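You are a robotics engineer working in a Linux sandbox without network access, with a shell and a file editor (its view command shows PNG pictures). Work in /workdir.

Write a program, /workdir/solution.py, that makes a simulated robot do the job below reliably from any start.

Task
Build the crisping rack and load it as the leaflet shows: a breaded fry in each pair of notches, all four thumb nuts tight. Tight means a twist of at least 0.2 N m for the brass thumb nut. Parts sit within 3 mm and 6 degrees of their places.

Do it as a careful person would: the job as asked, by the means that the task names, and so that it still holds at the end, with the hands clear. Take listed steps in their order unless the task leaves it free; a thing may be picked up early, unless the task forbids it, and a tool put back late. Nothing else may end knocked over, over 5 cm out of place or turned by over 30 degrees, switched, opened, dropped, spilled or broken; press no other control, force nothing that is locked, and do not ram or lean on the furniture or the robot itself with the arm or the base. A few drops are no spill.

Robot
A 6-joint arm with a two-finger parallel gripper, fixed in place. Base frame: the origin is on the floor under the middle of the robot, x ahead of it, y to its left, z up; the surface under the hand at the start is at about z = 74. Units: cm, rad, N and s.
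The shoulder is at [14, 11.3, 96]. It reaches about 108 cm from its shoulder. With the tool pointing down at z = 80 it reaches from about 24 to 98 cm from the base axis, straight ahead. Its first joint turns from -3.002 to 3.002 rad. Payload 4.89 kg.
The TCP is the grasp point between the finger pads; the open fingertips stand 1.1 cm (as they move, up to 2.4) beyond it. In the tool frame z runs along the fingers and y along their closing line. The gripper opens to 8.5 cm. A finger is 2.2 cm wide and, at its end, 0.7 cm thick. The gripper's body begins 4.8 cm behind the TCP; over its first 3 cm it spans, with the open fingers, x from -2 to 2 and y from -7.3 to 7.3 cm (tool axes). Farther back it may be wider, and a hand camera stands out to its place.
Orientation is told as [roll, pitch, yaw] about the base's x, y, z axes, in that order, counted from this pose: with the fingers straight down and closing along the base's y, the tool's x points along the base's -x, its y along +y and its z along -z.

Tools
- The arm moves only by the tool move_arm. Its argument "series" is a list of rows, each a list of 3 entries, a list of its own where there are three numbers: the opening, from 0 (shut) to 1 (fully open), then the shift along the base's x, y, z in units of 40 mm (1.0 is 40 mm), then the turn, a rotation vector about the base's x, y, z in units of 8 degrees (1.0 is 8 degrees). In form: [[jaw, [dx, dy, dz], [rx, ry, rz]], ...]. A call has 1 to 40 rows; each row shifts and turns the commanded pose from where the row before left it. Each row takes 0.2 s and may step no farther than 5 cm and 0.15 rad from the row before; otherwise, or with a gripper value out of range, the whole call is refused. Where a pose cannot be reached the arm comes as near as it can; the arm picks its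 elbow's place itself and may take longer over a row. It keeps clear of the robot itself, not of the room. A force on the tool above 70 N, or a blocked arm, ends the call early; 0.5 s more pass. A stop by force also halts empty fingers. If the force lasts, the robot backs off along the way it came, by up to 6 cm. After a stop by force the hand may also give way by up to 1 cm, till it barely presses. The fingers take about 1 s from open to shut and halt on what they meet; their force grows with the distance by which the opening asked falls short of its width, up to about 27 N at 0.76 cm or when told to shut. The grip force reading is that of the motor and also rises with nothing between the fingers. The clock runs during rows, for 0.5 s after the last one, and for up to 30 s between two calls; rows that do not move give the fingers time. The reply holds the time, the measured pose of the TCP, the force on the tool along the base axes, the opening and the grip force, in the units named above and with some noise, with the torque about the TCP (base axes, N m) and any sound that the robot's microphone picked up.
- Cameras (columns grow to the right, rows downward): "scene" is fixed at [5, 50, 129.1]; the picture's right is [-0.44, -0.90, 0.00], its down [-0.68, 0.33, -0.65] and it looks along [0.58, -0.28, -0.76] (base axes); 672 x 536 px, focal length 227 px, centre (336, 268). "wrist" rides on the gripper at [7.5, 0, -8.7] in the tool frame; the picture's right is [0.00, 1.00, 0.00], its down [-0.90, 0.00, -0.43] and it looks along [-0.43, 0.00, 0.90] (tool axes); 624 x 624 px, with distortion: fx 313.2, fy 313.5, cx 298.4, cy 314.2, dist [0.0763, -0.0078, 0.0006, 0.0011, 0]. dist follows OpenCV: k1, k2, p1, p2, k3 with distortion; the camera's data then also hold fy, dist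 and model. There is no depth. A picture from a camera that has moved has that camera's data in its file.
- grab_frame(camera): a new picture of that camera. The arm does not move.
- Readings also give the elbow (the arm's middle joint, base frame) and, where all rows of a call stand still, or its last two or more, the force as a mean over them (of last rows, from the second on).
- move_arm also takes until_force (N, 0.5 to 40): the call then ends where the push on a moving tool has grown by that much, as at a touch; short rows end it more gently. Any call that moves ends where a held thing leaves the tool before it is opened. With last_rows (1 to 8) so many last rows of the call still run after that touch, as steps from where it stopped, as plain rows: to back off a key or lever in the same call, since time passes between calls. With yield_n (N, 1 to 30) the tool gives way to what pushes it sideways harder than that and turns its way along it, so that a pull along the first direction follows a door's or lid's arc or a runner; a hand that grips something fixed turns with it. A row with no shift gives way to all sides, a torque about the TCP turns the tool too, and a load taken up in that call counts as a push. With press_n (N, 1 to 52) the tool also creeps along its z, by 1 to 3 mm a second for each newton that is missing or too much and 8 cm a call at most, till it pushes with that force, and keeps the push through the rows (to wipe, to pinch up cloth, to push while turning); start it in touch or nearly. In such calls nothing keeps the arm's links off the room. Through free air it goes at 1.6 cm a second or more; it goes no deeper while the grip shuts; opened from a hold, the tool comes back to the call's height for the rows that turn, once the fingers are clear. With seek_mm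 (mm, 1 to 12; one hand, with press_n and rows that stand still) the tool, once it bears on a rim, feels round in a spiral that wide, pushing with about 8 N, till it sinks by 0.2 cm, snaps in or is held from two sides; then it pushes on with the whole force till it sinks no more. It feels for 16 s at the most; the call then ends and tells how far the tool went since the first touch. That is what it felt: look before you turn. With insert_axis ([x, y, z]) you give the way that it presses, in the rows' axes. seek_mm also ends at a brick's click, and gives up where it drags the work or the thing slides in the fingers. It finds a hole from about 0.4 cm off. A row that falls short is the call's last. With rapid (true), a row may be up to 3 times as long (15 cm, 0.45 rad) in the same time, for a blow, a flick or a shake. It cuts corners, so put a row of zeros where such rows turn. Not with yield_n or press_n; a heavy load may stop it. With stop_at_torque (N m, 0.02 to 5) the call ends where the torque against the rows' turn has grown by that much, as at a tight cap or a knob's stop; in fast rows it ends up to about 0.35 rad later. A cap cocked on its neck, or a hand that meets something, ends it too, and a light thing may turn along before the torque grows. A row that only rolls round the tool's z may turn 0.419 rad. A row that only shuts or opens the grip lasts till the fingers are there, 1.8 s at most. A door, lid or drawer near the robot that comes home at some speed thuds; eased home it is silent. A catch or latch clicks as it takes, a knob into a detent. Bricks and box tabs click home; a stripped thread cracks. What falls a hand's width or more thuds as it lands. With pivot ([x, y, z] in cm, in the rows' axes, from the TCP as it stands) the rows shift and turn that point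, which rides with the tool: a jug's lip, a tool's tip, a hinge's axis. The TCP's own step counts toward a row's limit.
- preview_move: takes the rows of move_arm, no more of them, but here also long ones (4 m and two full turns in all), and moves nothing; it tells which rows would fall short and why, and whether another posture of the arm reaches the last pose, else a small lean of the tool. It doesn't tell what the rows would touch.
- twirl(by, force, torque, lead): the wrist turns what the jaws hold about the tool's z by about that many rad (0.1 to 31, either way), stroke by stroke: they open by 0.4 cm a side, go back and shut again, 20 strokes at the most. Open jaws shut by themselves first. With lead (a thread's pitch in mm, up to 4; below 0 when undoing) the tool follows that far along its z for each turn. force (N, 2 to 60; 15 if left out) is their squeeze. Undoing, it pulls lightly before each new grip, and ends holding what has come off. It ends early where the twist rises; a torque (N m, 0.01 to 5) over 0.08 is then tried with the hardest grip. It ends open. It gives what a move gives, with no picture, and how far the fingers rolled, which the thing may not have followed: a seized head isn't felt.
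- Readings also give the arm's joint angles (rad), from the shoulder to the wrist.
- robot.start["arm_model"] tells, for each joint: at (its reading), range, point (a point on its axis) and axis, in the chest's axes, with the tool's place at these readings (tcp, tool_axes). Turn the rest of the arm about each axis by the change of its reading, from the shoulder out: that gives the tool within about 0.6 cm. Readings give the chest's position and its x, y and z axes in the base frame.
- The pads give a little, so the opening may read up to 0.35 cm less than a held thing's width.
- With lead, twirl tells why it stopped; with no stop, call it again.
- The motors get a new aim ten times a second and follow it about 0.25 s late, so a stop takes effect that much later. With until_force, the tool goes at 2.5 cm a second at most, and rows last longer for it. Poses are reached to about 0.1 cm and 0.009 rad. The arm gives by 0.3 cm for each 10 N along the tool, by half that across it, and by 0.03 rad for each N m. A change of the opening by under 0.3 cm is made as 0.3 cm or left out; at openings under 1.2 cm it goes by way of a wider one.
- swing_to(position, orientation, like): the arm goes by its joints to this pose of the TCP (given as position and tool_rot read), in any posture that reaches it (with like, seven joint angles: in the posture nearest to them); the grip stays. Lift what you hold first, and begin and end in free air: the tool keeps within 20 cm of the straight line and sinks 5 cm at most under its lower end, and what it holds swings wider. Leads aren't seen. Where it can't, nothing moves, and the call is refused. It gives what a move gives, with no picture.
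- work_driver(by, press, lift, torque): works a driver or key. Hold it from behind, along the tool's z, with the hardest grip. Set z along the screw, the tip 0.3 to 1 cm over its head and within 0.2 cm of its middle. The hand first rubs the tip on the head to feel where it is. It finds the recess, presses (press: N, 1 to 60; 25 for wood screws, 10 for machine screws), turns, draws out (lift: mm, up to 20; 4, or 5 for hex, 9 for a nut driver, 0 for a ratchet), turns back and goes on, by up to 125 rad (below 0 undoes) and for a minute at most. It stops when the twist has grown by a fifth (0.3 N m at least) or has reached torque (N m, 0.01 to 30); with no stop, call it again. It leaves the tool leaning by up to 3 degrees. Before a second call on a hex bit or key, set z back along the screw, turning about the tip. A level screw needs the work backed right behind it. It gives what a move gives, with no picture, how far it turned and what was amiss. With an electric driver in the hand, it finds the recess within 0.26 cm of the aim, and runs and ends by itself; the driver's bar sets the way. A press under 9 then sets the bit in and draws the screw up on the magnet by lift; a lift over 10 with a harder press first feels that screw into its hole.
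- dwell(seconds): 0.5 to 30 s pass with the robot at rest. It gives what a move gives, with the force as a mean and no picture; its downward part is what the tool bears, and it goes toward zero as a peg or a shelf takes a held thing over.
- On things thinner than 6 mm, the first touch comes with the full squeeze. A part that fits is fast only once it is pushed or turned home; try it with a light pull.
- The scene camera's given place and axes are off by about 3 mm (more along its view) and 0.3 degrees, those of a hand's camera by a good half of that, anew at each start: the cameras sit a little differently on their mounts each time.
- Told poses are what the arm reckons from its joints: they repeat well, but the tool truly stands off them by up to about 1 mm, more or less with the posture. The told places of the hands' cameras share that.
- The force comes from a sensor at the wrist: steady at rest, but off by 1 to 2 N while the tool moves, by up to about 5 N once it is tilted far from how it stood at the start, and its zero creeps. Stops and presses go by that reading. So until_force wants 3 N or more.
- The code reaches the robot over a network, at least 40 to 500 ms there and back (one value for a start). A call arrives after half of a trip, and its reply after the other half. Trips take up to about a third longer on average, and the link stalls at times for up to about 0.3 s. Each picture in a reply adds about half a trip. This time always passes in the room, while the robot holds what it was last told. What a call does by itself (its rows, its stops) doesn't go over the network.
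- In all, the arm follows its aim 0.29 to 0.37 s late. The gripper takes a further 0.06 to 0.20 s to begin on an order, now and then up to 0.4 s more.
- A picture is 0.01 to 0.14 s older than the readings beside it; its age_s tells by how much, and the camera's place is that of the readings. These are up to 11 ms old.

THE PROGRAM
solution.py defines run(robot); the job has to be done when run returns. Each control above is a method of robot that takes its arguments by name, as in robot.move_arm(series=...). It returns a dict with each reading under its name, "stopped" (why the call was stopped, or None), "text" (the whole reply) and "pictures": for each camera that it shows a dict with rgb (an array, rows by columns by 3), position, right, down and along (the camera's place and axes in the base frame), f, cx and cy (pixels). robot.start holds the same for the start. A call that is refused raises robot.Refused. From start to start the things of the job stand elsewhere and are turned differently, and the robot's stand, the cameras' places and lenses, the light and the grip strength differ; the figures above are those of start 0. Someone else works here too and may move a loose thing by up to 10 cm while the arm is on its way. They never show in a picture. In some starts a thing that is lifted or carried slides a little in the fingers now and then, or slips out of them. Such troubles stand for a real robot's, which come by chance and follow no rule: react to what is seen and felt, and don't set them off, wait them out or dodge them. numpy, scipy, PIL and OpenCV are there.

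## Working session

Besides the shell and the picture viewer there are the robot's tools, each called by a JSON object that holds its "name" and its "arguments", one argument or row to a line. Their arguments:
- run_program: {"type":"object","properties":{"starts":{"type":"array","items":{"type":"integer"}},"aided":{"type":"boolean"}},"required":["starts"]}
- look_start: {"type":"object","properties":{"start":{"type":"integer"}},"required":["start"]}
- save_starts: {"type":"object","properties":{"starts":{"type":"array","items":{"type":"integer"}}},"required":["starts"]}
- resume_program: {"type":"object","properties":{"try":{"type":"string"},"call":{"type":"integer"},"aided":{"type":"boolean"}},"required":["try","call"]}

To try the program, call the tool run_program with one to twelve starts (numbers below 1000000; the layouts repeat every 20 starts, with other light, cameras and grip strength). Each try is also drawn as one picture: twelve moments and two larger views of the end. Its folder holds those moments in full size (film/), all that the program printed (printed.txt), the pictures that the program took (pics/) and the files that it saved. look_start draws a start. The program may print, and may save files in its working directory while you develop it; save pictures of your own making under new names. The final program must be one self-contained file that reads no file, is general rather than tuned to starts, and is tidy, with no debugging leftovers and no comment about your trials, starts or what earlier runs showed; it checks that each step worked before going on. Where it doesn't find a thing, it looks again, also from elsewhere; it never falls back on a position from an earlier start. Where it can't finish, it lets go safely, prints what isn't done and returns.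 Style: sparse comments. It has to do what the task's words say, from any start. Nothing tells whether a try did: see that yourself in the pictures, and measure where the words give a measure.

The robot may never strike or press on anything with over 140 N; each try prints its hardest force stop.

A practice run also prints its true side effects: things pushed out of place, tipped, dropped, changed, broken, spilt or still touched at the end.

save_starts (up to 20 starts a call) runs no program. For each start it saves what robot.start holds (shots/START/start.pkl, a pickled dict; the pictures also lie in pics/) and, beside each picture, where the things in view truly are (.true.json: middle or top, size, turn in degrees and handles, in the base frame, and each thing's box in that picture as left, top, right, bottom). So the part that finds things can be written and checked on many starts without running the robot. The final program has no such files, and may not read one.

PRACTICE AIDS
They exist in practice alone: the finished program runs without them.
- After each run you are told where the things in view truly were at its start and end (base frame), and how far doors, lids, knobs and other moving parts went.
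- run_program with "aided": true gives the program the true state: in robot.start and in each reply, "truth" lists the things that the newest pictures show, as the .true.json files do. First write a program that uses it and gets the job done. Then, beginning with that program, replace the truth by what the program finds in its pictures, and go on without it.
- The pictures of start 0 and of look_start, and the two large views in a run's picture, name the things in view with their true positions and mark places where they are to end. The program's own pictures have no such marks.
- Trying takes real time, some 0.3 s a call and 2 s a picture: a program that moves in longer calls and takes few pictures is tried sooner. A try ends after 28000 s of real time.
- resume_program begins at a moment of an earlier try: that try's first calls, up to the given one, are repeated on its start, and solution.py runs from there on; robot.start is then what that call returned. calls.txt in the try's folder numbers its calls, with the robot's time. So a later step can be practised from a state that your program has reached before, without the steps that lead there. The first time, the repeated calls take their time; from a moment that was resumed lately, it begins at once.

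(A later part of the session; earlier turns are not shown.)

```bash
cd /workdir && cat dev/p3_arm.py dev/p9_dev.py dev/mk.sh dev/quick.py
```

```text
class Arm:
    """Turns poses into rows, and keeps track of the commanded pose."""

    def __init__(self, robot):
        self.robot = robot
        self.reply = robot.start
        model = robot.start["arm_model"]
        joints, axes = np.array(model["point"]), np.array(model["axis"])
        self.hub = joints[0] + robot.start["chest position"]
        self.side = abs((joints[5] - joints[0]) @ axes[1])
        flat = joints - np.outer(joints @ axes[1], axes[1])
        self.span = np.linalg.norm(flat[3] - flat[1]) + np.linalg.norm(flat[4] - flat[3])
        self.link = abs((joints[6] - joints[5]) @ axes[5])
        self.stem = abs((model["tcp"] - joints[5]) @ axes[6])
        self.opening = self.gap
        self.forget()

    @property
    def gap(self):
        return self.reply["finger_gap"]

    @property
    def measured(self):
        roll, pitch, yaw = self.reply["tool_rot"]
        T = pose(self.reply["position"], yaw, pitch, roll)
        T[:3, :3] = T[:3, :3] @ FINGERS_DOWN
        return T

    @property
    def dropped(self):
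        return "left the tool" in (self.reply["stopped"] or "")

    def forget(self):
        self.aim = self.measured
        self.agreed = 1

    def polar(self, p):
        d = np.asarray(p)[:2] - self.hub[:2]
        return np.hypot(*d), np.arctan2(d[1], d[0])

    def swing(self, T):
        """The first joint's angle at this pose, and the wrist's place."""
        wrist = T[:3, 3] - T[:3, 2] * self.stem
        r, azimuth = self.polar(wrist)
        return azimuth - np.arcsin(min(1.0, self.side / max(r, 1e-6))), wrist

    def roll(self, T):
        return wrap(yaw_of(T) - self.swing(T)[0])

    def joints(self, T):
        """Where the two middle joints of the wrist and the forearm's end are at this pose."""
        turn, wrist = self.swing(T)
        across = heading(turn + np.pi / 2)
        knuckle = wrist - self.link * unit(np.cross(T[:3, 2], across))
        return np.array([wrist, knuckle, knuckle - self.side * across])

    def slack(self, T):
        """How far inside its reach the arm is at this pose; below zero it is outside."""
        wrist, _, forearm = self.joints(T)
        return min(self.span - 1.5 - np.linalg.norm(forearm - self.hub), self.polar(T[:3, 3])[0] - 27.5,
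                   self.polar(wrist)[0] - 27.5, 20.0 * (2.95 - abs(self.roll(T))))

    def between(self, A, B, shares):
        """Poses on the way from A to B, which curves round the shoulder and turns as the last joint allows."""
        turn = self.roll(B) - self.roll(A) + wrap(self.swing(B)[0] - self.swing(A)[0])
        a, b = (pose(yaw=-yaw_of(T))[:3, :3] @ T[:3, :3] for T in (A, B))
        tilt = Rotation.from_matrix(b @ a.T).as_rotvec()
        start, end = (np.array([*self.polar(T[:3, 3]), T[2, 3] - self.hub[2]]) for T in (A, B))
        way = []
        for s in shares:
            radius, azimuth, z = start + s * (end - start)
            T = pose(self.hub + radius * heading(azimuth) + z * UP, yaw_of(A) + s * turn)
            T[:3, :3] = T[:3, :3] @ Rotation.from_rotvec(s * tilt).as_matrix() @ a
            way.append(T)
        return way, np.linalg.norm((end - start) * (1, max(start[0], end[0]), 1)), abs(turn) + np.linalg.norm(tilt)

    def leg(self, A, B, step):
        _, length, turn = self.between(A, B, [])
        rows = max(length / step, turn / 0.13)
        if rows <= 2 or step < 1:
            n = max(1, int(np.ceil(rows)))
            return self.between(A, B, np.arange(1, n + 1) / n)[0]
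        pace = np.array([0.4] + [1.0] * int(np.ceil(rows - 0.8)) + [0.4])
        return self.between(A, B, np.cumsum(pace) / pace.sum())[0]

    def series(self, start, way):
        rows = []
        for A, B in zip([start] + way, way):
            turn = Rotation.from_matrix(B[:3, :3] @ A[:3, :3].T).as_rotvec()
            rows.append([min(1.0, self.opening / FULL_GAP), ((B[:3, 3] - A[:3, 3]) / 4).tolist(),
                         (turn / np.radians(8)).tolist()])
        return rows

    def move(self, *goals, step=4.0, opening=None, rest=0, **options):
        """Goes through the goals; tells whether it got to the last."""
        if opening is not None:
            self.opening = opening
        way = []
        for goal in goals:
            way += self.leg(way[-1] if way else self.aim, goal, step)
        way += [way[-1] if way else self.aim] * rest
        for k in range(0, len(way), 40):
            part = way[k:k + 40]
            start = self.aim
            self.reply = self.robot.move_arm(series=self.series(start, part), **options)
            miss = self.measured[:3, 3] - part[-1][:3, 3]
            twist = Rotation.from_matrix(self.measured[:3, :3] @ part[-1][:3, :3].T).as_rotvec()
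            stopped = self.reply["stopped"]
            if stopped and "on the row's line" in stopped and len(goals) == 1:
                line = unit(part[-1][:3, 3] - start[:3, 3])
                self.aim = shifted(part[-1], line * (miss @ line))
                return False
            if stopped or "short" in self.reply["text"] or np.linalg.norm(miss) > 0.8 or np.linalg.norm(twist) > 0.05:
                self.forget()
                return False
            self.aim = part[-1]
            if not options and np.linalg.norm(miss) < 0.3 and goals:
                # Readings scatter about the commanded pose, so their running mean tells it.
                self.agreed = min(self.agreed + 1, 8)
                self.aim = shifted(self.aim, miss / self.agreed)
                self.aim[:3, :3] = Rotation.from_rotvec(twist / self.agreed).as_matrix() @ self.aim[:3, :3]
        return True

    def grip(self, opening):
        self.move(opening=opening, rest=3)
        return self.gap

    def twirl(self, **options):
        """Tells how far the fingers rolled, and whether the twist stopped them."""
        self.reply = self.robot.twirl(force=15.0, **options)
        self.forget()
        self.opening = self.gap
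        return abs(self.reply.get("fingers rolled", 0.0)), "rose" in (self.reply["stopped"] or "")


import time as _time, json as _json, traceback as _tb
_out = open('log.txt', 'w')
_depth = [0]
def _fmt(x):
    if isinstance(x, np.ndarray) and x.shape == (4, 4):
        e = Rotation.from_matrix(x[:3, :3] @ (FINGERS_DOWN if x[2, 2] < 0 else np.eye(3))).as_euler('xyz')
        return '<%.2f %.2f %.2f|%.3f %.3f %.3f>' % (*x[:3, 3], *e)
    if isinstance(x, np.bool_): return str(bool(x))
    if isinstance(x, Thing): return '%s%s' % (x.kind.name, _fmt(x.T))
    if isinstance(x, Kind): return x.name
    if isinstance(x, View): return 'view'
    if isinstance(x, (float, np.floating)): return '%.2f' % x
    if isinstance(x, (list, tuple)): return '(' + ' '.join(_fmt(y) for y in x[:6]) + ')'
    if isinstance(x, np.ndarray): return np.array2string(x, precision=2, suppress_small=True)[:70]
    return str(x)[:60]
def _log(*a):
    _out.write(' ' * _depth[0] + ' '.join(str(x) for x in a) + '\n'); _out.flush()
def _wrap(cls, name, extra=None, enter=False):
    if not hasattr(cls, name): return
    f = getattr(cls, name)
    def g(self, *a, **k):
        if enter: _log('>', name, *map(_fmt, a))
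        _depth[0] += enter
        try: r = f(self, *a, **k)
        finally: _depth[0] -= enter
        _log('<' if enter else '=', name, *([] if enter else map(_fmt, a)), *([k] if k else []), '->', _fmt(r), extra(self) if extra else '')
        return r
    setattr(cls, name, g)
_spent = {}; _known = []
class _Robot:
    def __init__(self, robot): self.r = robot; self.n = 0; self.start = robot.start; self.Refused = robot.Refused; self.pic = 0
    def __getattr__(self, name):
        def call(**k):
            self.n += 1
            t0 = _time.time()
            r = getattr(self.r, name)(**k)
            _spent[name] = _spent.get(name, 0) + _time.time() - t0
            if name == 'twirl' and 'fingers rolled' not in r: _log('KEYS', list(r))
            if name == 'grab_frame':
                _log('#%d' % self.n, 'picture', k['camera'])
                T = r.get('truth') or []
                if isinstance(T, dict): T = T.get('things') or [x for v in T.values() for x in (v.get('things', []) if isinstance(v, dict) else v)]
                for t in T:
                    key = np.array(t['centre'] + [t['tilt'] / 10])
                    if not any(n == t['name'] and np.abs(key - c).max() < 0.15 for n, c in _known):
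                        _known.append((t['name'], key))
                        if self.n > 21: _log('TRUE', t['name'], t['centre'], t['yaw'], t['tilt'])
            elif 'position' in r:
                o = {a: b for a, b in k.items() if a != 'series'}
                notes = [l for l in r['text'].split('\n') if not l.startswith(('time', 'position', 'tool_rot', 'ft_force', 'torque', 'finger_gap', 'grip_force', 'joint', 'elbow', 'chest', 'mean'))]
                _log('#%d' % self.n, name, len(k.get('series', [])), o or '', 't', r['time'], r['position'], r['tool_rot'], 'F', r['ft_force'], 'gap', r['finger_gap'], r['grip_force'], ' | '.join(notes)[:330])
            return r
        return call
_fit = fit
_last = [None]
def fit(*a):
    r = _fit(*a); _last[0] = r
    return r
_best = best_fit
def best_fit(*a):
    r = _best(*a); _last[0] = r
    return r
_sup = lambda j: 'sup %.2f seen %.2f' % _last[0][1:]
for _n in ('fill', 'pick', 'place', 'survey', 'search', 'spot_pan', 'thread_on', 'put_down', 'line_up', 'tighten', 'put_back', 'stand_up', 'check', 'lay', 'withdraw'): _wrap(Job, _n, enter=True)
_wrap(Job, 'see_held', lambda j: _sup(j) + ' held ' + _fmt(j.held) + ' at ' + _fmt(j.arm.measured @ j.held))
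_wrap(Job, 'follow_pan', lambda j: _sup(j) + ' ' + _fmt(j.pan)); _wrap(Job, 'seated', _sup); _wrap(Job, 'lower'); _wrap(Job, 'choose'); _wrap(Job, 'close_in')
_take = Job.take_stock
def _t(self, *a, **k):
    r = _take(self, *a, **k); _log('stock', len(r), 'of', ''.join(sorted(t.kind.name[0] if t.kind is not FALLEN_SPACERS else 'X' for t in self.loose))); return r
Job.take_stock = _t
_survey = Job.survey
def _s(self):
    _survey(self); _log('mount', _fmt(self.mount), 'pan', _fmt(self.pan), 'leaflet', self.leaflet and _fmt(self.leaflet.frame))
    import pickle; pickle.dump((self.mount, self.pan, self.camera), open('cal.pkl', 'wb'))
    for t in self.loose: _log('  ', _fmt(t), t.sightings)
Job.survey = _s
_run = run
def run(robot):
    t = _time.time()
    try: _run(_Robot(robot))
    except Exception: _log(_tb.format_exc()); print(_tb.format_exc()[-600:])
    _log('real', _time.time() - t, _spent, _time.process_time())
cd /workdir; cat dev/p1_head.py dev/p2a_view.py dev/p2b_parts.py dev/p2c_find.py dev/p3_arm.py dev/p4*.py > solution.py
[ "$1" = final ] || cat dev/p9_dev.py >> solution.py
python3 -m pyflakes solution.py 2>/dev/null; python3 -c "import ast;ast.parse(open('solution.py').read())"; wc -l solution.py
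def _quick(self, slot):
    return True
Job.tighten = _quick
_seated = Job.seated
def _s2(self, view, kind, slot):
    return _seated(self, view, kind, shifted(slot, 0.6 * UP) if kind is NUTS else slot)
Job.seated = _s2
```

```bash
cd /workdir && cat dev/p4_job.py
```

```text
class Kind:
    """A sort of part: its half sizes, width at the grip, opening to ask for, and fingertips' height over its foot."""

    def __init__(self, name, outlines, finder, half, width, squeeze, toe, floor=TABLE,
                 leans=((0,), (0.15, -0.15), (0.3, -0.3), (0.45, -0.45), (0.6, -0.6))):
        self.name, self.outlines, self.finder, self.half = name, outlines, finder, np.array(half)
        self.width, self.squeeze, self.toe, self.floor, self.leans = width, squeeze, toe, floor, leans
        self.round = half[0] == half[1]
        if self.round:
            self.skin = np.concatenate([ring(half[0], z, n=12) for z in np.linspace(-half[2], half[2], 5)])
        else:
            self.skin = box(np.linspace(-half[0], half[0], int(3 * half[0])), (-width / 2, width / 2), (-half[2], half[2]))


RAILS = Kind("rail", RAIL, find_rails, (12.55, 1.05, 0.9), 1.4, 0.0, 0.3)
FRIES = Kind("fry", FRY, find_fries, (5.5, 0.9, 0.9), 1.8, 1.62, 0.35, TABLE + 0.4)
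SPACERS = Kind("spacer", SPACER, find_spacers, (0.95, 0.95, 2.0), 1.9, 0.0, 1.4)
NUTS = Kind("thumb nut", NUT, find_nuts, (1.4, 1.4, 0.78), 2.8, 0.0, 0.35)
FALLEN_SPACERS = Kind("fallen spacer", FALLEN_SPACER, find_fallen_spacers, (2.0, 0.95, 0.95), 1.9, 0.0, 0.25,
                      leans=((0.62, -0.95),))

# The leaflet's steps, each with its places in the pan's frame.
STEPS = [("lower rails", RAILS, [pose((0, v, 3.1)) for v in (-3.6, 3.6)]),
         ("lower fries", FRIES, [pose((u, 0, 3.9), np.pi / 2) for u in NOTCHES]),
         ("spacers", SPACERS, [pose((u, v, 6.0)) for u, v in POSTS]),
         ("upper rails", RAILS, [pose((0, v, 8.9)) for v in (-3.6, 3.6)]),
         ("thumb nuts", NUTS, [pose((u, v, 10.58)) for u, v in POSTS]),
         ("upper fries", FRIES, [pose((u, 0, 9.7), np.pi / 2) for u in NOTCHES])]
CRUISE = TABLE + POST_TOP + 1.2
PAN_SKIN = np.concatenate([box(np.linspace(-14.5, 14.5, 40), (-8.5, 8.5), [1.85]),
                           box((-14.5, 14.5), np.linspace(-8.5, 8.5, 24), [1.85])]
                          + [ring(0.3, z, post, 4) for post in POSTS for z in np.linspace(2, POST_TOP, 14)])
UPPER_HAND = [((-4, 4), (-4, 4), (-20, -7.3)), ((-2, 2), (-7.3, 7.3), (-11, -7.8)), ((0, 10), (-3, 3), (-13, -7.3))]
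UPPER_CORNERS = np.concatenate([box(*ranges) for ranges in UPPER_HAND])


class Thing:
    def __init__(self, kind, T):
        self.kind, self.T, self.sightings, self.misses = kind, T, 1, 0

    @property
    def place(self):
        return self.T[:3, 3]


def box_distance(points, boxes):
    low, high = np.array(boxes, float).transpose(2, 0, 1)
    outside = np.maximum(low - points[:, None], points[:, None] - high)
    distance = np.linalg.norm(outside.clip(0), axis=2) + outside.max(2).clip(None, 0)
    return distance.min(initial=20.0)


def grasp_pose(kind, T, yaw, lean):
    z = T[2, 3] - kind.half[2] + kind.toe + tip_reach(0) * np.cos(lean) + 1.1 * abs(np.sin(lean))
    return tool_pose(at_height(T, z)[:3, 3] - 1.4 * np.sin(lean) * heading(yaw), yaw, lean)


def lean_of(T):
    return np.arcsin(T[:3, 2] @ heading(yaw_of(T)))


def best_fit(view, outlines, guess, offsets, spread, reach):
    """The best of the fits from several starts about the guess, with a liking for those near it."""
    def merit(found):
        change = inv(guess) @ found[0] - np.eye(4)
        return found[1] - 0.08 * (np.linalg.norm(change[:3, 3]) + 2 * np.linalg.norm(change[:3, :3]))
    return max((fit([view], outlines, guess @ offset, spread, reach) for offset in offsets), key=merit)


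class Job:
    def __init__(self, robot):
        self.robot = robot
        self.arm = Arm(robot)
        self.camera = inv(self.arm.measured) @ camera_pose(robot.start["pictures"]["wrist"])
        self.mount = np.eye(4)
        self.pan = self.leaflet = None
        self.loose, self.built = [], []
        self.kind = self.held = self.origin = None

    # Seeing

    def look(self):
        picture = self.robot.grab_frame(camera="wrist")["pictures"]["wrist"]
        return View(picture, camera_pose(picture) @ inv(self.camera), self.arm.gap, self.mount)

    def look_from(self, azimuth, radius, z, turn=0.0):
        spot = at_height(pose(self.arm.hub + max(radius, 41.0) * heading(azimuth)), z)[:3, 3]
        self.travel(self.within_reach(tool_pose(spot, azimuth + turn)), None if self.kind else FULL_GAP)
        return self.look()

    def look_down_on(self, T, height, yaws):
        """A view with the camera nearly over this place."""
        poses = [tool_pose(T[:3, 3] + height * UP + 5.5 * heading(yaw), yaw) for yaw in yaws]
        self.travel(self.within_reach(min(poses, key=lambda P: abs(self.arm.roll(P)) - 2 * min(self.room(P), 2.0))))
        return self.look()

    def spot_pan(self):
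        """Finds the pan, and gives the view of it from above."""
        guess = find_pan(View(self.robot.grab_frame(camera="scene")["pictures"]["scene"]))
        spots = [self.arm.polar(T[:3, 3]) for T in (guess, self.pan, self.arm.aim) if T is not None]
        spots += [(55.0, spots[0][1] + turn) for turn in (0.45, -0.45, 0.9, -0.9)]
        for radius, azimuth in spots:
            view = self.look_from(azimuth, radius + 6 * bool(self.built), TABLE + 34)
            found = find_pan(view)
            if found is not None:
                if self.pan is not None and abs(wrap(yaw_of(found) - yaw_of(self.pan))) > np.pi / 2:
                    found = found @ pose(yaw=np.pi)
                self.pan = found
                return view
        raise Trouble("the pan isn't to be seen")

    def survey(self):
        for _ in range(3):
            views = [self.spot_pan()]
            r, a = self.arm.polar(self.pan[:3, 3])
            views += [self.look_from(a, r, TABLE + z, turn) for z, turn in ((29, 1.57), (30, 2.6), (29, -1.9), (19, 0))]
            views += [self.look_from(a + side, r + out, TABLE + 34)
                      for side, out in ((-0.4, 10), (-0.4, -10), (0.42, -12), (0.42, 10))]
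            self.mount, self.pan, agreed = calibrate(views, self.pan)
            if agreed > 0.8:
                break
        else:
            raise Trouble("the views of the pan don't agree")
        self.leaflet = find_leaflet(views)
        for view in views:
            self.take_stock(view)

    def behind_rack(self, view, p):
        way = apply(inv(self.pan), p + np.linspace(0, 1, 40)[:, None] * (view.eye - p))
        top = max([slot[2, 3] + 1 for _, slot in self.built], default=2.0)
        return bool((np.abs(way) < (14, 8, top)).all(1).any())

    def take_stock(self, view, extra=()):
        """Notes the loose parts in this view; gives those that it saw."""
        seen = []
        for kind in (RAILS, FRIES, SPACERS, NUTS, *extra):
            for T, _ in kind.finder(view, kind.floor):
                if self.behind_rack(view, T[:3, 3]) or (self.leaflet and self.leaflet.hides(T[:3, 3])):
                    continue
                if any(apart(t.place, T[:3, 3]) < 1.6 for t in seen):
                    continue
                thing = next((t for t in self.loose if t.kind is kind and apart(t.place, T[:3, 3]) < 1.6), None)
                if thing is None:
                    thing = Thing(kind, T)
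                    self.loose.append(thing)
                else:
                    thing.T, thing.sightings = T, thing.sightings + 1
                seen.append(thing)
        return seen

    def search(self, kind, everywhere=True):
        """Looks round the hand, then over the table, till a part of this kind turns up that wasn't known."""
        r, a = self.arm.polar(self.pan[:3, 3])
        here, towards = self.arm.polar(self.arm.aim[:3, 3])
        spots = [(towards, here + 3, TABLE + 24, 0.0), (towards, here, TABLE + 30, 2.4)]
        if everywhere:
            spots += [(a + side, r + out, TABLE + 33, turn) for turn in (0.0, 1.5, -1.5)
                      for side, out in ((0.42, 10), (0.42, -18), (0, -22), (-0.4, -18), (-0.4, 12), (0, 0))]
        fallen = [FALLEN_SPACERS] * (kind is SPACERS)
        for spot in spots:
            known = list(self.loose)
            for thing in self.take_stock(self.look_from(*spot), fallen):
                if thing.kind in (kind, *fallen) and thing not in known:
                    return True
        return False

    def follow_pan(self, view):
        """Measures the pan anew; tells whether its sides and its ends are both about where they were."""
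        T, _, _ = fit([view], PAN, self.pan, [0.3, 0.3, 0, 0, 0, 0.02], 0.6)
        for outline in PAN:
            found, seen = Edges(view, [outline], T, 2).support(T)
            if found < max(9, 0.3 * seen):
                return False
        self.pan = T
        return True

    def see_held(self, view):
        """Measures the held part anew, as it may have slid; tells whether it is still in the fingers."""
        slides = [pose((x, 0, z), pitch=pitch) for x in np.linspace(-1.2, 1.2, 9) for z in (0, -0.35, -0.7)
                  for pitch in ((0,) if self.kind is NUTS else (0, -0.08, 0.08, -0.17, 0.17))]
        spread = [0.2, 0.1, 0.15, 0.002, 0.03, 0 if self.kind.round else 0.005]
        outlines = HELD_RAIL if self.kind is RAILS else self.kind.outlines
        T, support, _ = best_fit(view, outlines, view.tool @ self.held, slides, spread, 0.2)
        if support > 0.5:
            self.held = inv(view.tool) @ T
        return support > 0.5

    def seated(self, view, kind, slot):
        """Whether this view shows the part in its place, and its pose if it shows it at all."""
        self.follow_pan(view)
        goal = self.pan @ slot
        if kind is FRIES:
            spread, play, least = [0.4, 0.2, 0, 0, 0, 0.03], 0.21, 0.62
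        else:
            spread, play, least = [0.1, 0.1, 0.4, 0, 0, 0], 0.35, 0.5
        T, support, _ = fit([view], kind.outlines, goal, spread, 0.5)
        if support < least:
            offsets = [pose((0, 0, z)) for z in np.arange(0, POST_TOP + 1 - slot[2, 3], 0.5)]
            if kind is FRIES:
                offsets = [pose((x, y, 0), yaw) for x in np.arange(-3, 3.1, 0.75) for y in (-1.2, 0, 1.2) for yaw in (-0.2, 0, 0.2)]
            T, support, _ = best_fit(view, kind.outlines, goal, offsets, spread, 0.5)
        if support < least:
            return False, None
        return np.linalg.norm(T[:3, 3] - goal[:3, 3]) < play and abs(wrap(yaw_of(T) - yaw_of(goal))) < 0.08, T

    # Moving

    def obstacles(self, without=None):
        points = [apply(self.pan, PAN_SKIN)] + [apply(self.pan @ slot, kind.skin) for kind, slot in self.built]
        points += [apply(t.T, t.kind.skin) for t in self.loose if t is not without]
        return np.concatenate(points + ([self.leaflet.points] if self.leaflet else []))

    def clearance(self, T, gap, points):
        """How far the hand and the wrist stay from these points and, above the fingers, from the table."""
        near, joints = apply(inv(T), points), self.arm.joints(T)
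        return min(box_distance(near[(np.abs(near[:, :2]) < 14).all(1)], hand_boxes(gap) + UPPER_HAND),
                   np.linalg.norm(points - joints[:, None], axis=2).min() - 6.0,
                   joints[:, 2].min() - TABLE - 7.0, apply(T, UPPER_CORNERS)[:, 2].min() - TABLE)

    def room(self, T):
        """How far the arm, the hand and its load stay from the leaflet."""
        if self.leaflet is None:
            return 20.0
        room = self.clearance(T, self.arm.opening, self.leaflet.points)
        if self.kind:
            load = apply(inv(T @ self.held), self.leaflet.points)
            room = min(room, box_distance(load, [np.outer(self.kind.half, (-1, 1))]))
        return room

    def within_reach(self, T, slack=0.4):
        for _ in range(60):
            radius, azimuth = self.arm.polar(T[:3, 3])
            if self.arm.slack(T) >= slack or 42 < radius < 45:
                break
            T = shifted(T, heading(azimuth) * np.sign(43 - radius))
        return T

    def raised(self, T):
        """This pose, lifted till the hand and its load pass over the posts."""
        corners = [box(*ranges) for ranges in hand_boxes(self.arm.opening)] + [UPPER_CORNERS]
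        if self.kind:
            corners.append(apply(self.held, self.kind.skin))
        return shifted(T, UP * max(0.0, CRUISE - apply(T, np.concatenate(corners))[:, 2].min()))

    def rise(self):
        start = self.arm.aim
        top = self.raised(start)
        if top[2, 3] - start[2, 3] > 0.4:
            way = [top] if self.arm.slack(top) > 0 else [shifted(start, 4 * UP), self.within_reach(top)]
            self.arm.move(*way, step=2.0)

    def travel(self, goal, opening=None):
        self.rise()
        if self.kind and self.arm.dropped:
            return
        start, ways = self.arm.aim, []
        front = self.leaflet.front if self.leaflet else np.zeros(3)
        for a, b in sorted(itertools.product((0, 6, 12, 20), repeat=2), key=sum):
            way = [shifted(start, a * front)] * (a > 0) + [shifted(goal, b * front)] * (b > 0) + [goal]
            poses = [T for A, B in zip([start] + way, way) for T in self.arm.between(A, B, np.linspace(0.1, 1, 10))[0]]
            ways.append((min(min(map(self.room, poses)), 2.5 + 10 * min(map(self.arm.slack, poses))), way))
            if ways[-1][0] > min(2.5, self.room(start), self.room(goal)) - 0.1:
                break
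        self.arm.move(*max(ways, key=lambda w: w[0])[1], step=3.5, opening=opening, rest=1)

    def lower(self, goal, force):
        """Goes to the goal by feel; tells how far short of it the hand was stopped."""
        if self.arm.move(goal, step=0.5, until_force=force):
            return 0.0
        return self.arm.measured[2, 3] - goal[2, 3]

    # Handling

    def turns_for(self, kind, held, goal, points, count=4):
        """Turns about the vertical with which a part held this way can be set at the goal, with their costs."""
        options = []
        for turn in np.linspace(0, 2 * np.pi, count if kind.round else 2, endpoint=False):
            T = goal @ pose(yaw=turn) @ inv(held)
            clear = self.clearance(T, kind.width + 1.0, points)
            if min(self.arm.slack(T), self.arm.slack(at_height(T, CRUISE + 4.5))) > 0 and clear > 0.1:
                sideways = kind.round and abs(np.cos(turn)) > 0.5
                options.append((0.3 * abs(self.arm.roll(T)) + sideways + 2 * max(0, 0.6 - clear), turn))
        return sorted(options)

    def grasp_for(self, thing, slot):
        """The cost, pose and opening of the best grasp that also serves at this place, or None."""
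        kind = thing.kind
        points = self.obstacles(thing)
        yaws = np.arange(24) * np.pi / 12 if kind.round else yaw_of(thing.T) + np.array([0, np.pi])
        for leans in kind.leans:
            options, turns = [], {}
            for lean, yaw in itertools.product(leans, yaws):
                T = grasp_pose(kind, thing.T, yaw, lean)
                if min(self.arm.slack(T), self.arm.slack(shifted(T, 4.5 * UP))) < 0.2:
                    continue
                if lean not in turns:
                    held = inv(T) @ pose(thing.place, yaw)
                    turns[lean] = [(0, 0)] if slot is None else self.turns_for(kind, held, self.pan @ slot, points)
                for gap in (kind.width + 1.5, kind.width + 0.8) if turns[lean] else ():
                    clear = self.clearance(T, gap, points)
                    if clear > 0.1:
                        cost = 8 * abs(lean) + 0.4 * abs(self.arm.roll(T)) + 3 * max(0, 1.2 - clear) - 1.8 * gap
                        options.append((cost + turns[lean][0][0], T, gap))
            if options:
                return min(options, key=lambda o: o[0])
        return None

    def choose(self, kind, slots):
        options = []
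        for thing in self.loose:
            for slot in slots if thing.kind is kind else ():
                grasp = self.grasp_for(thing, slot)
                if grasp:
                    doubt = (thing.sightings < 2) + 5 * thing.misses
                    options.append((grasp[0] + 0.03 * apart(thing.place, self.pan[:3, 3]) + doubt, thing, slot))
                    break
        return min(options, key=lambda o: o[0])[1:] if options else (None, None)

    def let_go(self):
        self.arm.grip(self.kind.width + 1.0)
        self.kind = self.held = None

    def close_in(self, thing, slot):
        """Hovers over the part and measures it from there; gives the grasp, or None if it has gone."""
        kind = thing.kind
        grasp = self.grasp_for(thing, slot)
        for _ in range(3):
            if grasp is None:
                break
            _, T, gap = grasp
            self.travel(self.within_reach(self.raised(tool_pose(T[:3, 3], yaw_of(T), max(-0.3, lean_of(T))))), gap)
            before, view = thing.place, self.look()
            if thing not in self.take_stock(view, [kind] * (kind is FALLEN_SPACERS)):
                T, support, seen = fit([view], kind.outlines, thing.T, FLAT, 0.5)
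                if support < 0.62 or seen < 0.4:
                    self.loose.remove(thing)
                    break
                thing.T = T
            grasp = self.grasp_for(thing, slot)
            if apart(before, thing.place) < 0.7:
                return grasp
        return None

    def pick(self, thing, slot):
        kind = thing.kind
        thing.misses += 1
        grasp = self.close_in(thing, slot)
        if grasp is None:
            return False
        _, T, gap = grasp
        if np.abs(T[:3, :3] - self.arm.aim[:3, :3]).max() > 0.1:
            self.travel(self.within_reach(self.raised(T)), gap)
        over = shifted(T, UP * (2 * kind.half[2] - kind.toe + 1.0))
        way = [shifted(over, 2 * UP)] * (apart(over[:3, 3], self.arm.aim[:3, 3]) > 2)
        if not self.arm.move(*way, over, step=2.0, opening=gap) or self.lower(T, 4.0) > 0.25:
            return False
        width = self.arm.grip(kind.squeeze)
        if not -0.4 < width - kind.width < 0.25:
            self.arm.grip(gap)
            return False
        self.loose.remove(thing)
        self.kind, self.origin = kind, pose(thing.place, yaw_of(self.arm.measured))
        self.held = inv(self.arm.measured) @ self.origin
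        self.held[1, 3] = 0.0
        return True

    def put_back(self):
        """Sets the held part down where it was taken from."""
        kind = self.kind
        turns = self.turns_for(kind, self.held, self.origin, self.obstacles(), 12) or [(0, 0)]
        goal = self.origin @ pose(yaw=turns[0][1]) @ inv(self.held)
        self.travel(self.within_reach(self.raised(goal)))
        if not self.arm.dropped and self.arm.move(shifted(goal, 4 * UP), shifted(goal, 2 * UP), step=2.0):
            self.lower(goal, 3.0)
        self.let_go()
        self.loose.append(Thing(kind, self.origin))

    def stand_up(self, thing):
        """Takes a fallen spacer with the hand leaning one way, and sets it on end with the hand leaning the other."""
        if self.pick(thing, None):
            self.kind = SPACERS
            self.held = self.held @ pose(pitch=-np.sign(lean_of(self.arm.aim)) * np.pi / 2)
            self.origin = at_height(self.origin, TABLE + SPACERS.half[2])
            self.put_back()

    def line_up(self, slot, turn):
        """Hovers over the place and measures the pan and the held part there; gives the tool's pose at the seat."""
        for _ in range(4):
            seat = self.pan @ slot @ pose(yaw=turn) @ inv(self.held)
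            # From a little way back, a held fry hides the one below it.
            hover = self.raised(shifted(seat, -3.5 * heading(yaw_of(seat))) if self.kind is FRIES else seat)
            self.travel(hover)
            if self.arm.dropped:
                return None
            view = self.look()
            if not self.see_held(view):
                return None
            if not self.follow_pan(view):
                self.spot_pan()
                continue
            before, seat = seat, self.pan @ slot @ pose(yaw=turn) @ inv(self.held)
            if np.abs(seat - before)[:3, :3].max() < 0.1 and apart(seat[:3, 3], before[:3, 3]) < 1.2:
                return seat
        return None

    def lay(self, seat):
        return (self.arm.move(at_height(seat, self.arm.aim[2, 3] - 0.5), shifted(seat, 1.8 * UP), step=2.0)
                and self.lower(shifted(seat, 0.08 * UP), 3.5) < 0.4)

    def thread_on(self, slot, seat, seek):
        """Lowers a rail, spacer or nut over the tips of the posts, down to its seat or to the thread."""
        drop = POST_TOP + self.kind.half[2] - slot[2, 3]
        goal = shifted(seat, UP * (0.25 if self.kind is NUTS else -0.15))
        if not self.arm.move(shifted(seat, UP * (drop + 0.5)), step=1.0, rest=1):
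            return False
        short = self.lower(goal, 8.0)
        if seek and short > drop - 0.75 and not self.arm.dropped:
            self.arm.move(rest=4, press_n=6.0, seek_mm=3.0)
            self.arm.forget()
            if self.arm.measured[2, 3] < seat[2, 3] + drop - 0.4:
                short = self.lower(at_height(self.arm.aim, goal[2, 3]), 8.0)
        if 0.6 < short < drop - 0.6 and not self.arm.dropped:
            short = self.lower(at_height(self.arm.aim, goal[2, 3]), 14.0)
        return short < 0.6

    def tighten(self, slot):
        """Runs the nut down and tightens it. A nut that binds at once is taken off again."""
        nut = self.arm.aim @ self.held
        square = grasp_pose(NUTS, at_height(self.pan @ slot, nut[2, 3] + 0.1), yaw_of(self.arm.aim), 0.0)
        if apart(square[:3, 3], self.arm.aim[:3, 3]) > 0.25 or abs(lean_of(self.arm.aim)) > 0.04:
            self.arm.grip(NUTS.width + 1.0)
            self.arm.move(shifted(square, 0.5 * UP), square, step=0.5)
        turned = 0.0
        for _ in range(7):
            rolled, stopped = self.arm.twirl(by=25.0, torque=0.3, lead=1.0)
            turned += rolled
            if self.arm.gap < NUTS.width - 0.5:
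                return False
            if stopped:
                if turned > 20:
                    return True
                self.arm.twirl(by=-turned - 8.0, torque=0.5, lead=-1.0)
                return False
        raise Trouble("a thumb nut doesn't come tight")

    def place(self, slot):
        kind = self.kind
        turns = self.turns_for(kind, self.held, self.pan @ slot, self.obstacles())
        for attempt in range(4 if turns else 0):
            seat = self.line_up(slot, turns[0][1])
            if seat is None or self.clearance(seat, kind.width + 1.0, self.obstacles()) < 0:
                break
            done = self.lay(seat) if kind is FRIES else self.thread_on(slot, seat, attempt > 0)
            if self.arm.dropped:
                break
            if done and (kind is not NUTS or self.tighten(slot)):
                self.let_go()
                return True
        return False

    def check(self, kind, slot, view=None):
        """Tells whether the part sits in its place. One that sits badly is noted as loose again."""
        goal, found = self.pan @ slot, None
        for height, turn in ((11, 0), (15, np.pi / 2)) if view is None else ((0, 0), (11, 0), (15, np.pi / 2)):
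            if height:
                view = self.look_down_on(goal, height, yaw_of(goal) + turn + np.array([0, np.pi]))
            good, T = self.seated(view, kind, slot)
            if good:
                return True
            found = T if found is None else found
        if kind is NUTS:
            raise Trouble("a thumb nut that felt tight isn't seen in its place")
        if found is not None:
            self.loose.append(Thing(kind, found))
        return False

    def fill(self, kind, slots):
        """Puts one part in one of these places, and gives that place."""
        for _ in range(14):
            thing, slot = self.choose(kind, slots)
            fallen = [t for t in self.loose if t.kind is FALLEN_SPACERS and t.misses < 3]
            if thing is None and kind is SPACERS and fallen:
                self.stand_up(fallen[0])
            elif thing is None:
                if not self.search(kind):
                    raise Trouble(f"no {kind.name} is to be seen where the hand can take it")
            elif not self.pick(thing, slot):
                continue
            elif self.place(slot):
                self.rise()
                if self.check(kind, slot, None if kind is FRIES else self.look()):
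                    return slot
            elif self.arm.dropped or self.arm.gap < kind.width - 0.5:
                self.kind = self.held = None
                self.search(kind, everywhere=False)
            else:
                self.put_back()
        raise Trouble(f"a {kind.name} would not go into its place")

    def missing(self, slots):
        return [slot for slot in slots if not any(slot is filled for _, filled in self.built)]

    def do_step(self, kind, slots):
        while self.missing(slots):
            self.built.append((kind, self.fill(kind, self.missing(slots))))

    def build(self):
        self.survey()
        for _, kind, slots in STEPS:
            self.do_step(kind, slots)
        for _ in range(3):
            self.arm.opening = FULL_GAP
            view = self.look_down_on(self.pan, 25, yaw_of(self.pan) + np.array([-0.5, 0.5]) * np.pi)
            self.built = [(kind, slot) for kind, slot in self.built if slot[2, 3] < 9 or self.check(kind, slot, view)]
            if not self.missing(STEPS[-1][2]):
                return
            self.do_step(*STEPS[-1][1:])

    def withdraw(self):
        if self.kind:
            self.put_back()
        radius, azimuth = self.arm.polar(self.arm.aim[:3, 3])
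        spot = at_height(pose(self.arm.hub + np.clip(radius, 45, 60) * heading(azimuth)), TABLE + 32)[:3, 3]
        self.travel(tool_pose(spot, azimuth), FULL_GAP)


def run(robot):
    job = Job(robot)
    for stage in (job.build, job.withdraw):
        try:
            stage()
        except (Trouble, robot.Refused) as trouble:
            print("Stopped:", trouble)
    undone = [f"{len(job.missing(slots))} of the {name}" for name, _, slots in STEPS if job.missing(slots)]
    print("Not done: " + ", ".join(undone) if undone else "The rack is built, tightened and loaded.")
```

```bash
cd /workdir && cat solution.py | tail -80; ls runs | tail -30; ls runs/013_start19; cat runs/013_start19/printed.txt | head -30
```

```text
        return self.between(A, B, np.cumsum(pace) / pace.sum())[0]

    def series(self, start, way):
        rows = []
        for A, B in zip([start] + way, way):
            turn = Rotation.from_matrix(B[:3, :3] @ A[:3, :3].T).as_rotvec()
            rows.append([min(1.0, self.opening / FULL_GAP), ((B[:3, 3] - A[:3, 3]) / 4).tolist(),
                         (turn / np.radians(8)).tolist()])
        return rows

    def move(self, *goals, step=4.0, opening=None, rest=0, **options):
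        """Goes through the goals; tells whether it got to the last."""
        if opening is not None:
            self.opening = opening
        way = []
        for goal in goals:
            way += self.leg(way[-1] if way else self.aim, goal, step)
        way += [way[-1] if way else self.aim] * rest
        for k in range(0, len(way), 40):
            part = way[k:k + 40]
            start = self.aim
            self.reply = self.robot.move_arm(series=self.series(start, part), **options)
            miss = self.measured[:3, 3] - part[-1][:3, 3]
            twist = Rotation.from_matrix(self.measured[:3, :3] @ part[-1][:3, :3].T).as_rotvec()
            stopped = self.reply["stopped"]
            if stopped and "on the row's line" in stopped and len(goals) == 1:
                line = unit(part[-1][:3, 3] - start[:3, 3])
                self.aim = shifted(part[-1], line * (miss @ line))
                return False
            if stopped or "short" in self.reply["text"] or np.linalg.norm(miss) > 0.8 or np.linalg.norm(twist) > 0.05:
                self.forget()
                return False
            self.aim = part[-1]
            if not options and np.linalg.norm(miss) < 0.3 and goals:
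                # Readings scatter about the commanded pose, so their running mean tells it.
                self.agreed = min(self.agreed + 1, 8)
                self.aim = shifted(self.aim, miss / self.agreed)
                self.aim[:3, :3] = Rotation.from_rotvec(twist / self.agreed).as_matrix() @ self.aim[:3, :3]
        return True

    def grip(self, opening):
        self.move(opening=opening, rest=3)
        return self.gap

    def twirl(self, **options):
        """Tells how far the fingers rolled, and whether the twist stopped them."""
        self.reply = self.robot.twirl(force=15.0, **options)
        self.forget()
        self.opening = self.gap
        return abs(self.reply.get("fingers rolled", 0.0)), "rose" in (self.reply["stopped"] or "")

def run(robot):
    arm = Arm(robot); rng = np.random.default_rng(1)
    out = open('log.txt', 'w')
    T = robot.start['truth']
    if isinstance(T, dict): T = T.get('things') or [x for v in T.values() for x in (v.get('things', []) if isinstance(v, dict) else v)]
    fries = {tuple(t['centre']): t for t in T if 'fry' in t['name']}
    fries = sorted(fries.values(), key=lambda t: arm.polar(t['centre'])[0])[:6]
    plans = [[1.62], [2.1, 1.62], [2.1, 1.62], [1.62], [2.0, 1.68], [1.68]]
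    for t, plan in zip(fries, plans):
        yaw = np.radians(t['yaw'] + 90); az = arm.polar(t['centre'])[1]
        yaw = az + wrap(yaw - az, np.pi)
        G = tool_pose(t['centre'][:2] + [77.17], yaw)
        if arm.slack(G) < 0: continue
        arm.move(at_height(arm.aim, max(arm.aim[2, 3], 90)), at_height(G, 90), opening=3.3); arm.move(G, step=2.0)
        res = []
        for k in range(30):
            P = shifted(G, rng.uniform(-0.1, 0.1, 3)); P[:3, :3] = pose(yaw=rng.uniform(-0.015, 0.015))[:3, :3] @ P[:3, :3]
            arm.opening = 3.3
            rows = arm.series(arm.aim, [arm.aim, P, P])
            for o in plan:
                arm.opening = o; rows += arm.series(P, [P])
            rows += arm.series(P, [P, P])
            arm.reply = robot.move_arm(series=rows); arm.aim = P
            res.append('%.2f/%.1f%s' % (arm.gap, arm.reply['grip_force'], '!' if arm.reply['stopped'] else ''))
            if arm.reply['stopped']: arm.forget()
            if sum('!' in r for r in res) > 1: break
        arm.grip(3.3)
        out.write('%s %s\n' % (plan, ' '.join(res))); out.flush()
    arm.move(at_height(arm.aim, 95))
002_start1
003_start0
004_start0
005_start0
006_start0
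007_start0
008_start11
008_start12
008_start13
008_start18
008_start19
008_start4
008_start7
008_start8
009_start4
010_start0
011_start4
012_start11
012_start13
012_start19
012_start7
013_start11
013_start19
013_start39
013_start4
calls.txt
film
film.png
log.txt
pics
printed.txt
solution.py
```

```bash
cd /workdir && head -50 runs/013_start19/calls.txt | cut -c1-250; ls runs/013_start19/film runs/013_start19/pics | head -40; grep -n "left the tool" runs/012_start19/log.txt | cut -c1-400
```

```text
1 3.9 s move_arm
2 6.1 s move_arm
3 9.2 s move_arm
4 12.0 s move_arm
5 14.6 s move_arm
6 17.1 s move_arm
7 19.8 s move_arm
8 22.5 s move_arm
9 25.5 s move_arm
10 28.1 s move_arm
11 30.8 s move_arm
12 33.9 s move_arm
13 36.6 s move_arm
14 39.3 s move_arm
15 41.9 s move_arm
16 44.6 s move_arm
17 47.5 s move_arm
18 50.3 s move_arm
19 53.1 s move_arm
20 56.0 s move_arm
21 58.9 s move_arm
22 61.7 s move_arm
23 64.7 s move_arm
24 67.3 s move_arm
25 70.0 s move_arm
26 72.8 s move_arm
27 75.6 s move_arm
28 78.2 s move_arm
29 81.0 s move_arm
30 83.6 s move_arm
31 86.3 s move_arm
32 89.2 s move_arm
33 90.8 s move_arm
34 92.9 s move_arm
35 95.2 s move_arm
36 98.4 s move_arm
37 101.2 s move_arm
38 104.0 s move_arm
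39 106.9 s move_arm
40 109.8 s move_arm
41 112.8 s move_arm
42 116.0 s move_arm
43 118.8 s move_arm
44 121.6 s move_arm
45 124.6 s move_arm
46 127.8 s move_arm
47 131.0 s move_arm
48 134.3 s move_arm
49 137.4 s move_arm
50 140.4 s move_arm
runs/013_start19/film:
00_0s.png
01_23s.png
02_45s.png
03_78s.png
04_101s.png
05_131s.png
06_168s.png
07_214s.png
08_267s.png
09_370s.png
10_461s.png
11_558s.png

runs/013_start19/pics:
000_scene.json
000_scene.png
000_wrist.json
000_wrist.png
174:  #70 move_arm 3  t 128.6 [65.96, -52.0, 77.09] [0.0, -0.002, -0.106] F [-0.3, -0.3, -0.1] gap 2.16 1.5 stopped in row 3: the held thing left the tool; the commanded pose is now the measured one
704:  #273 move_arm 3  t 475.6 [51.59, -61.22, 77.21] [0.0, 0.005, -0.075] F [-0.2, -0.5, -0.3] gap 1.6 0.1 stopped in row 3: the held thing left the tool; the commanded pose is now the measured one
```

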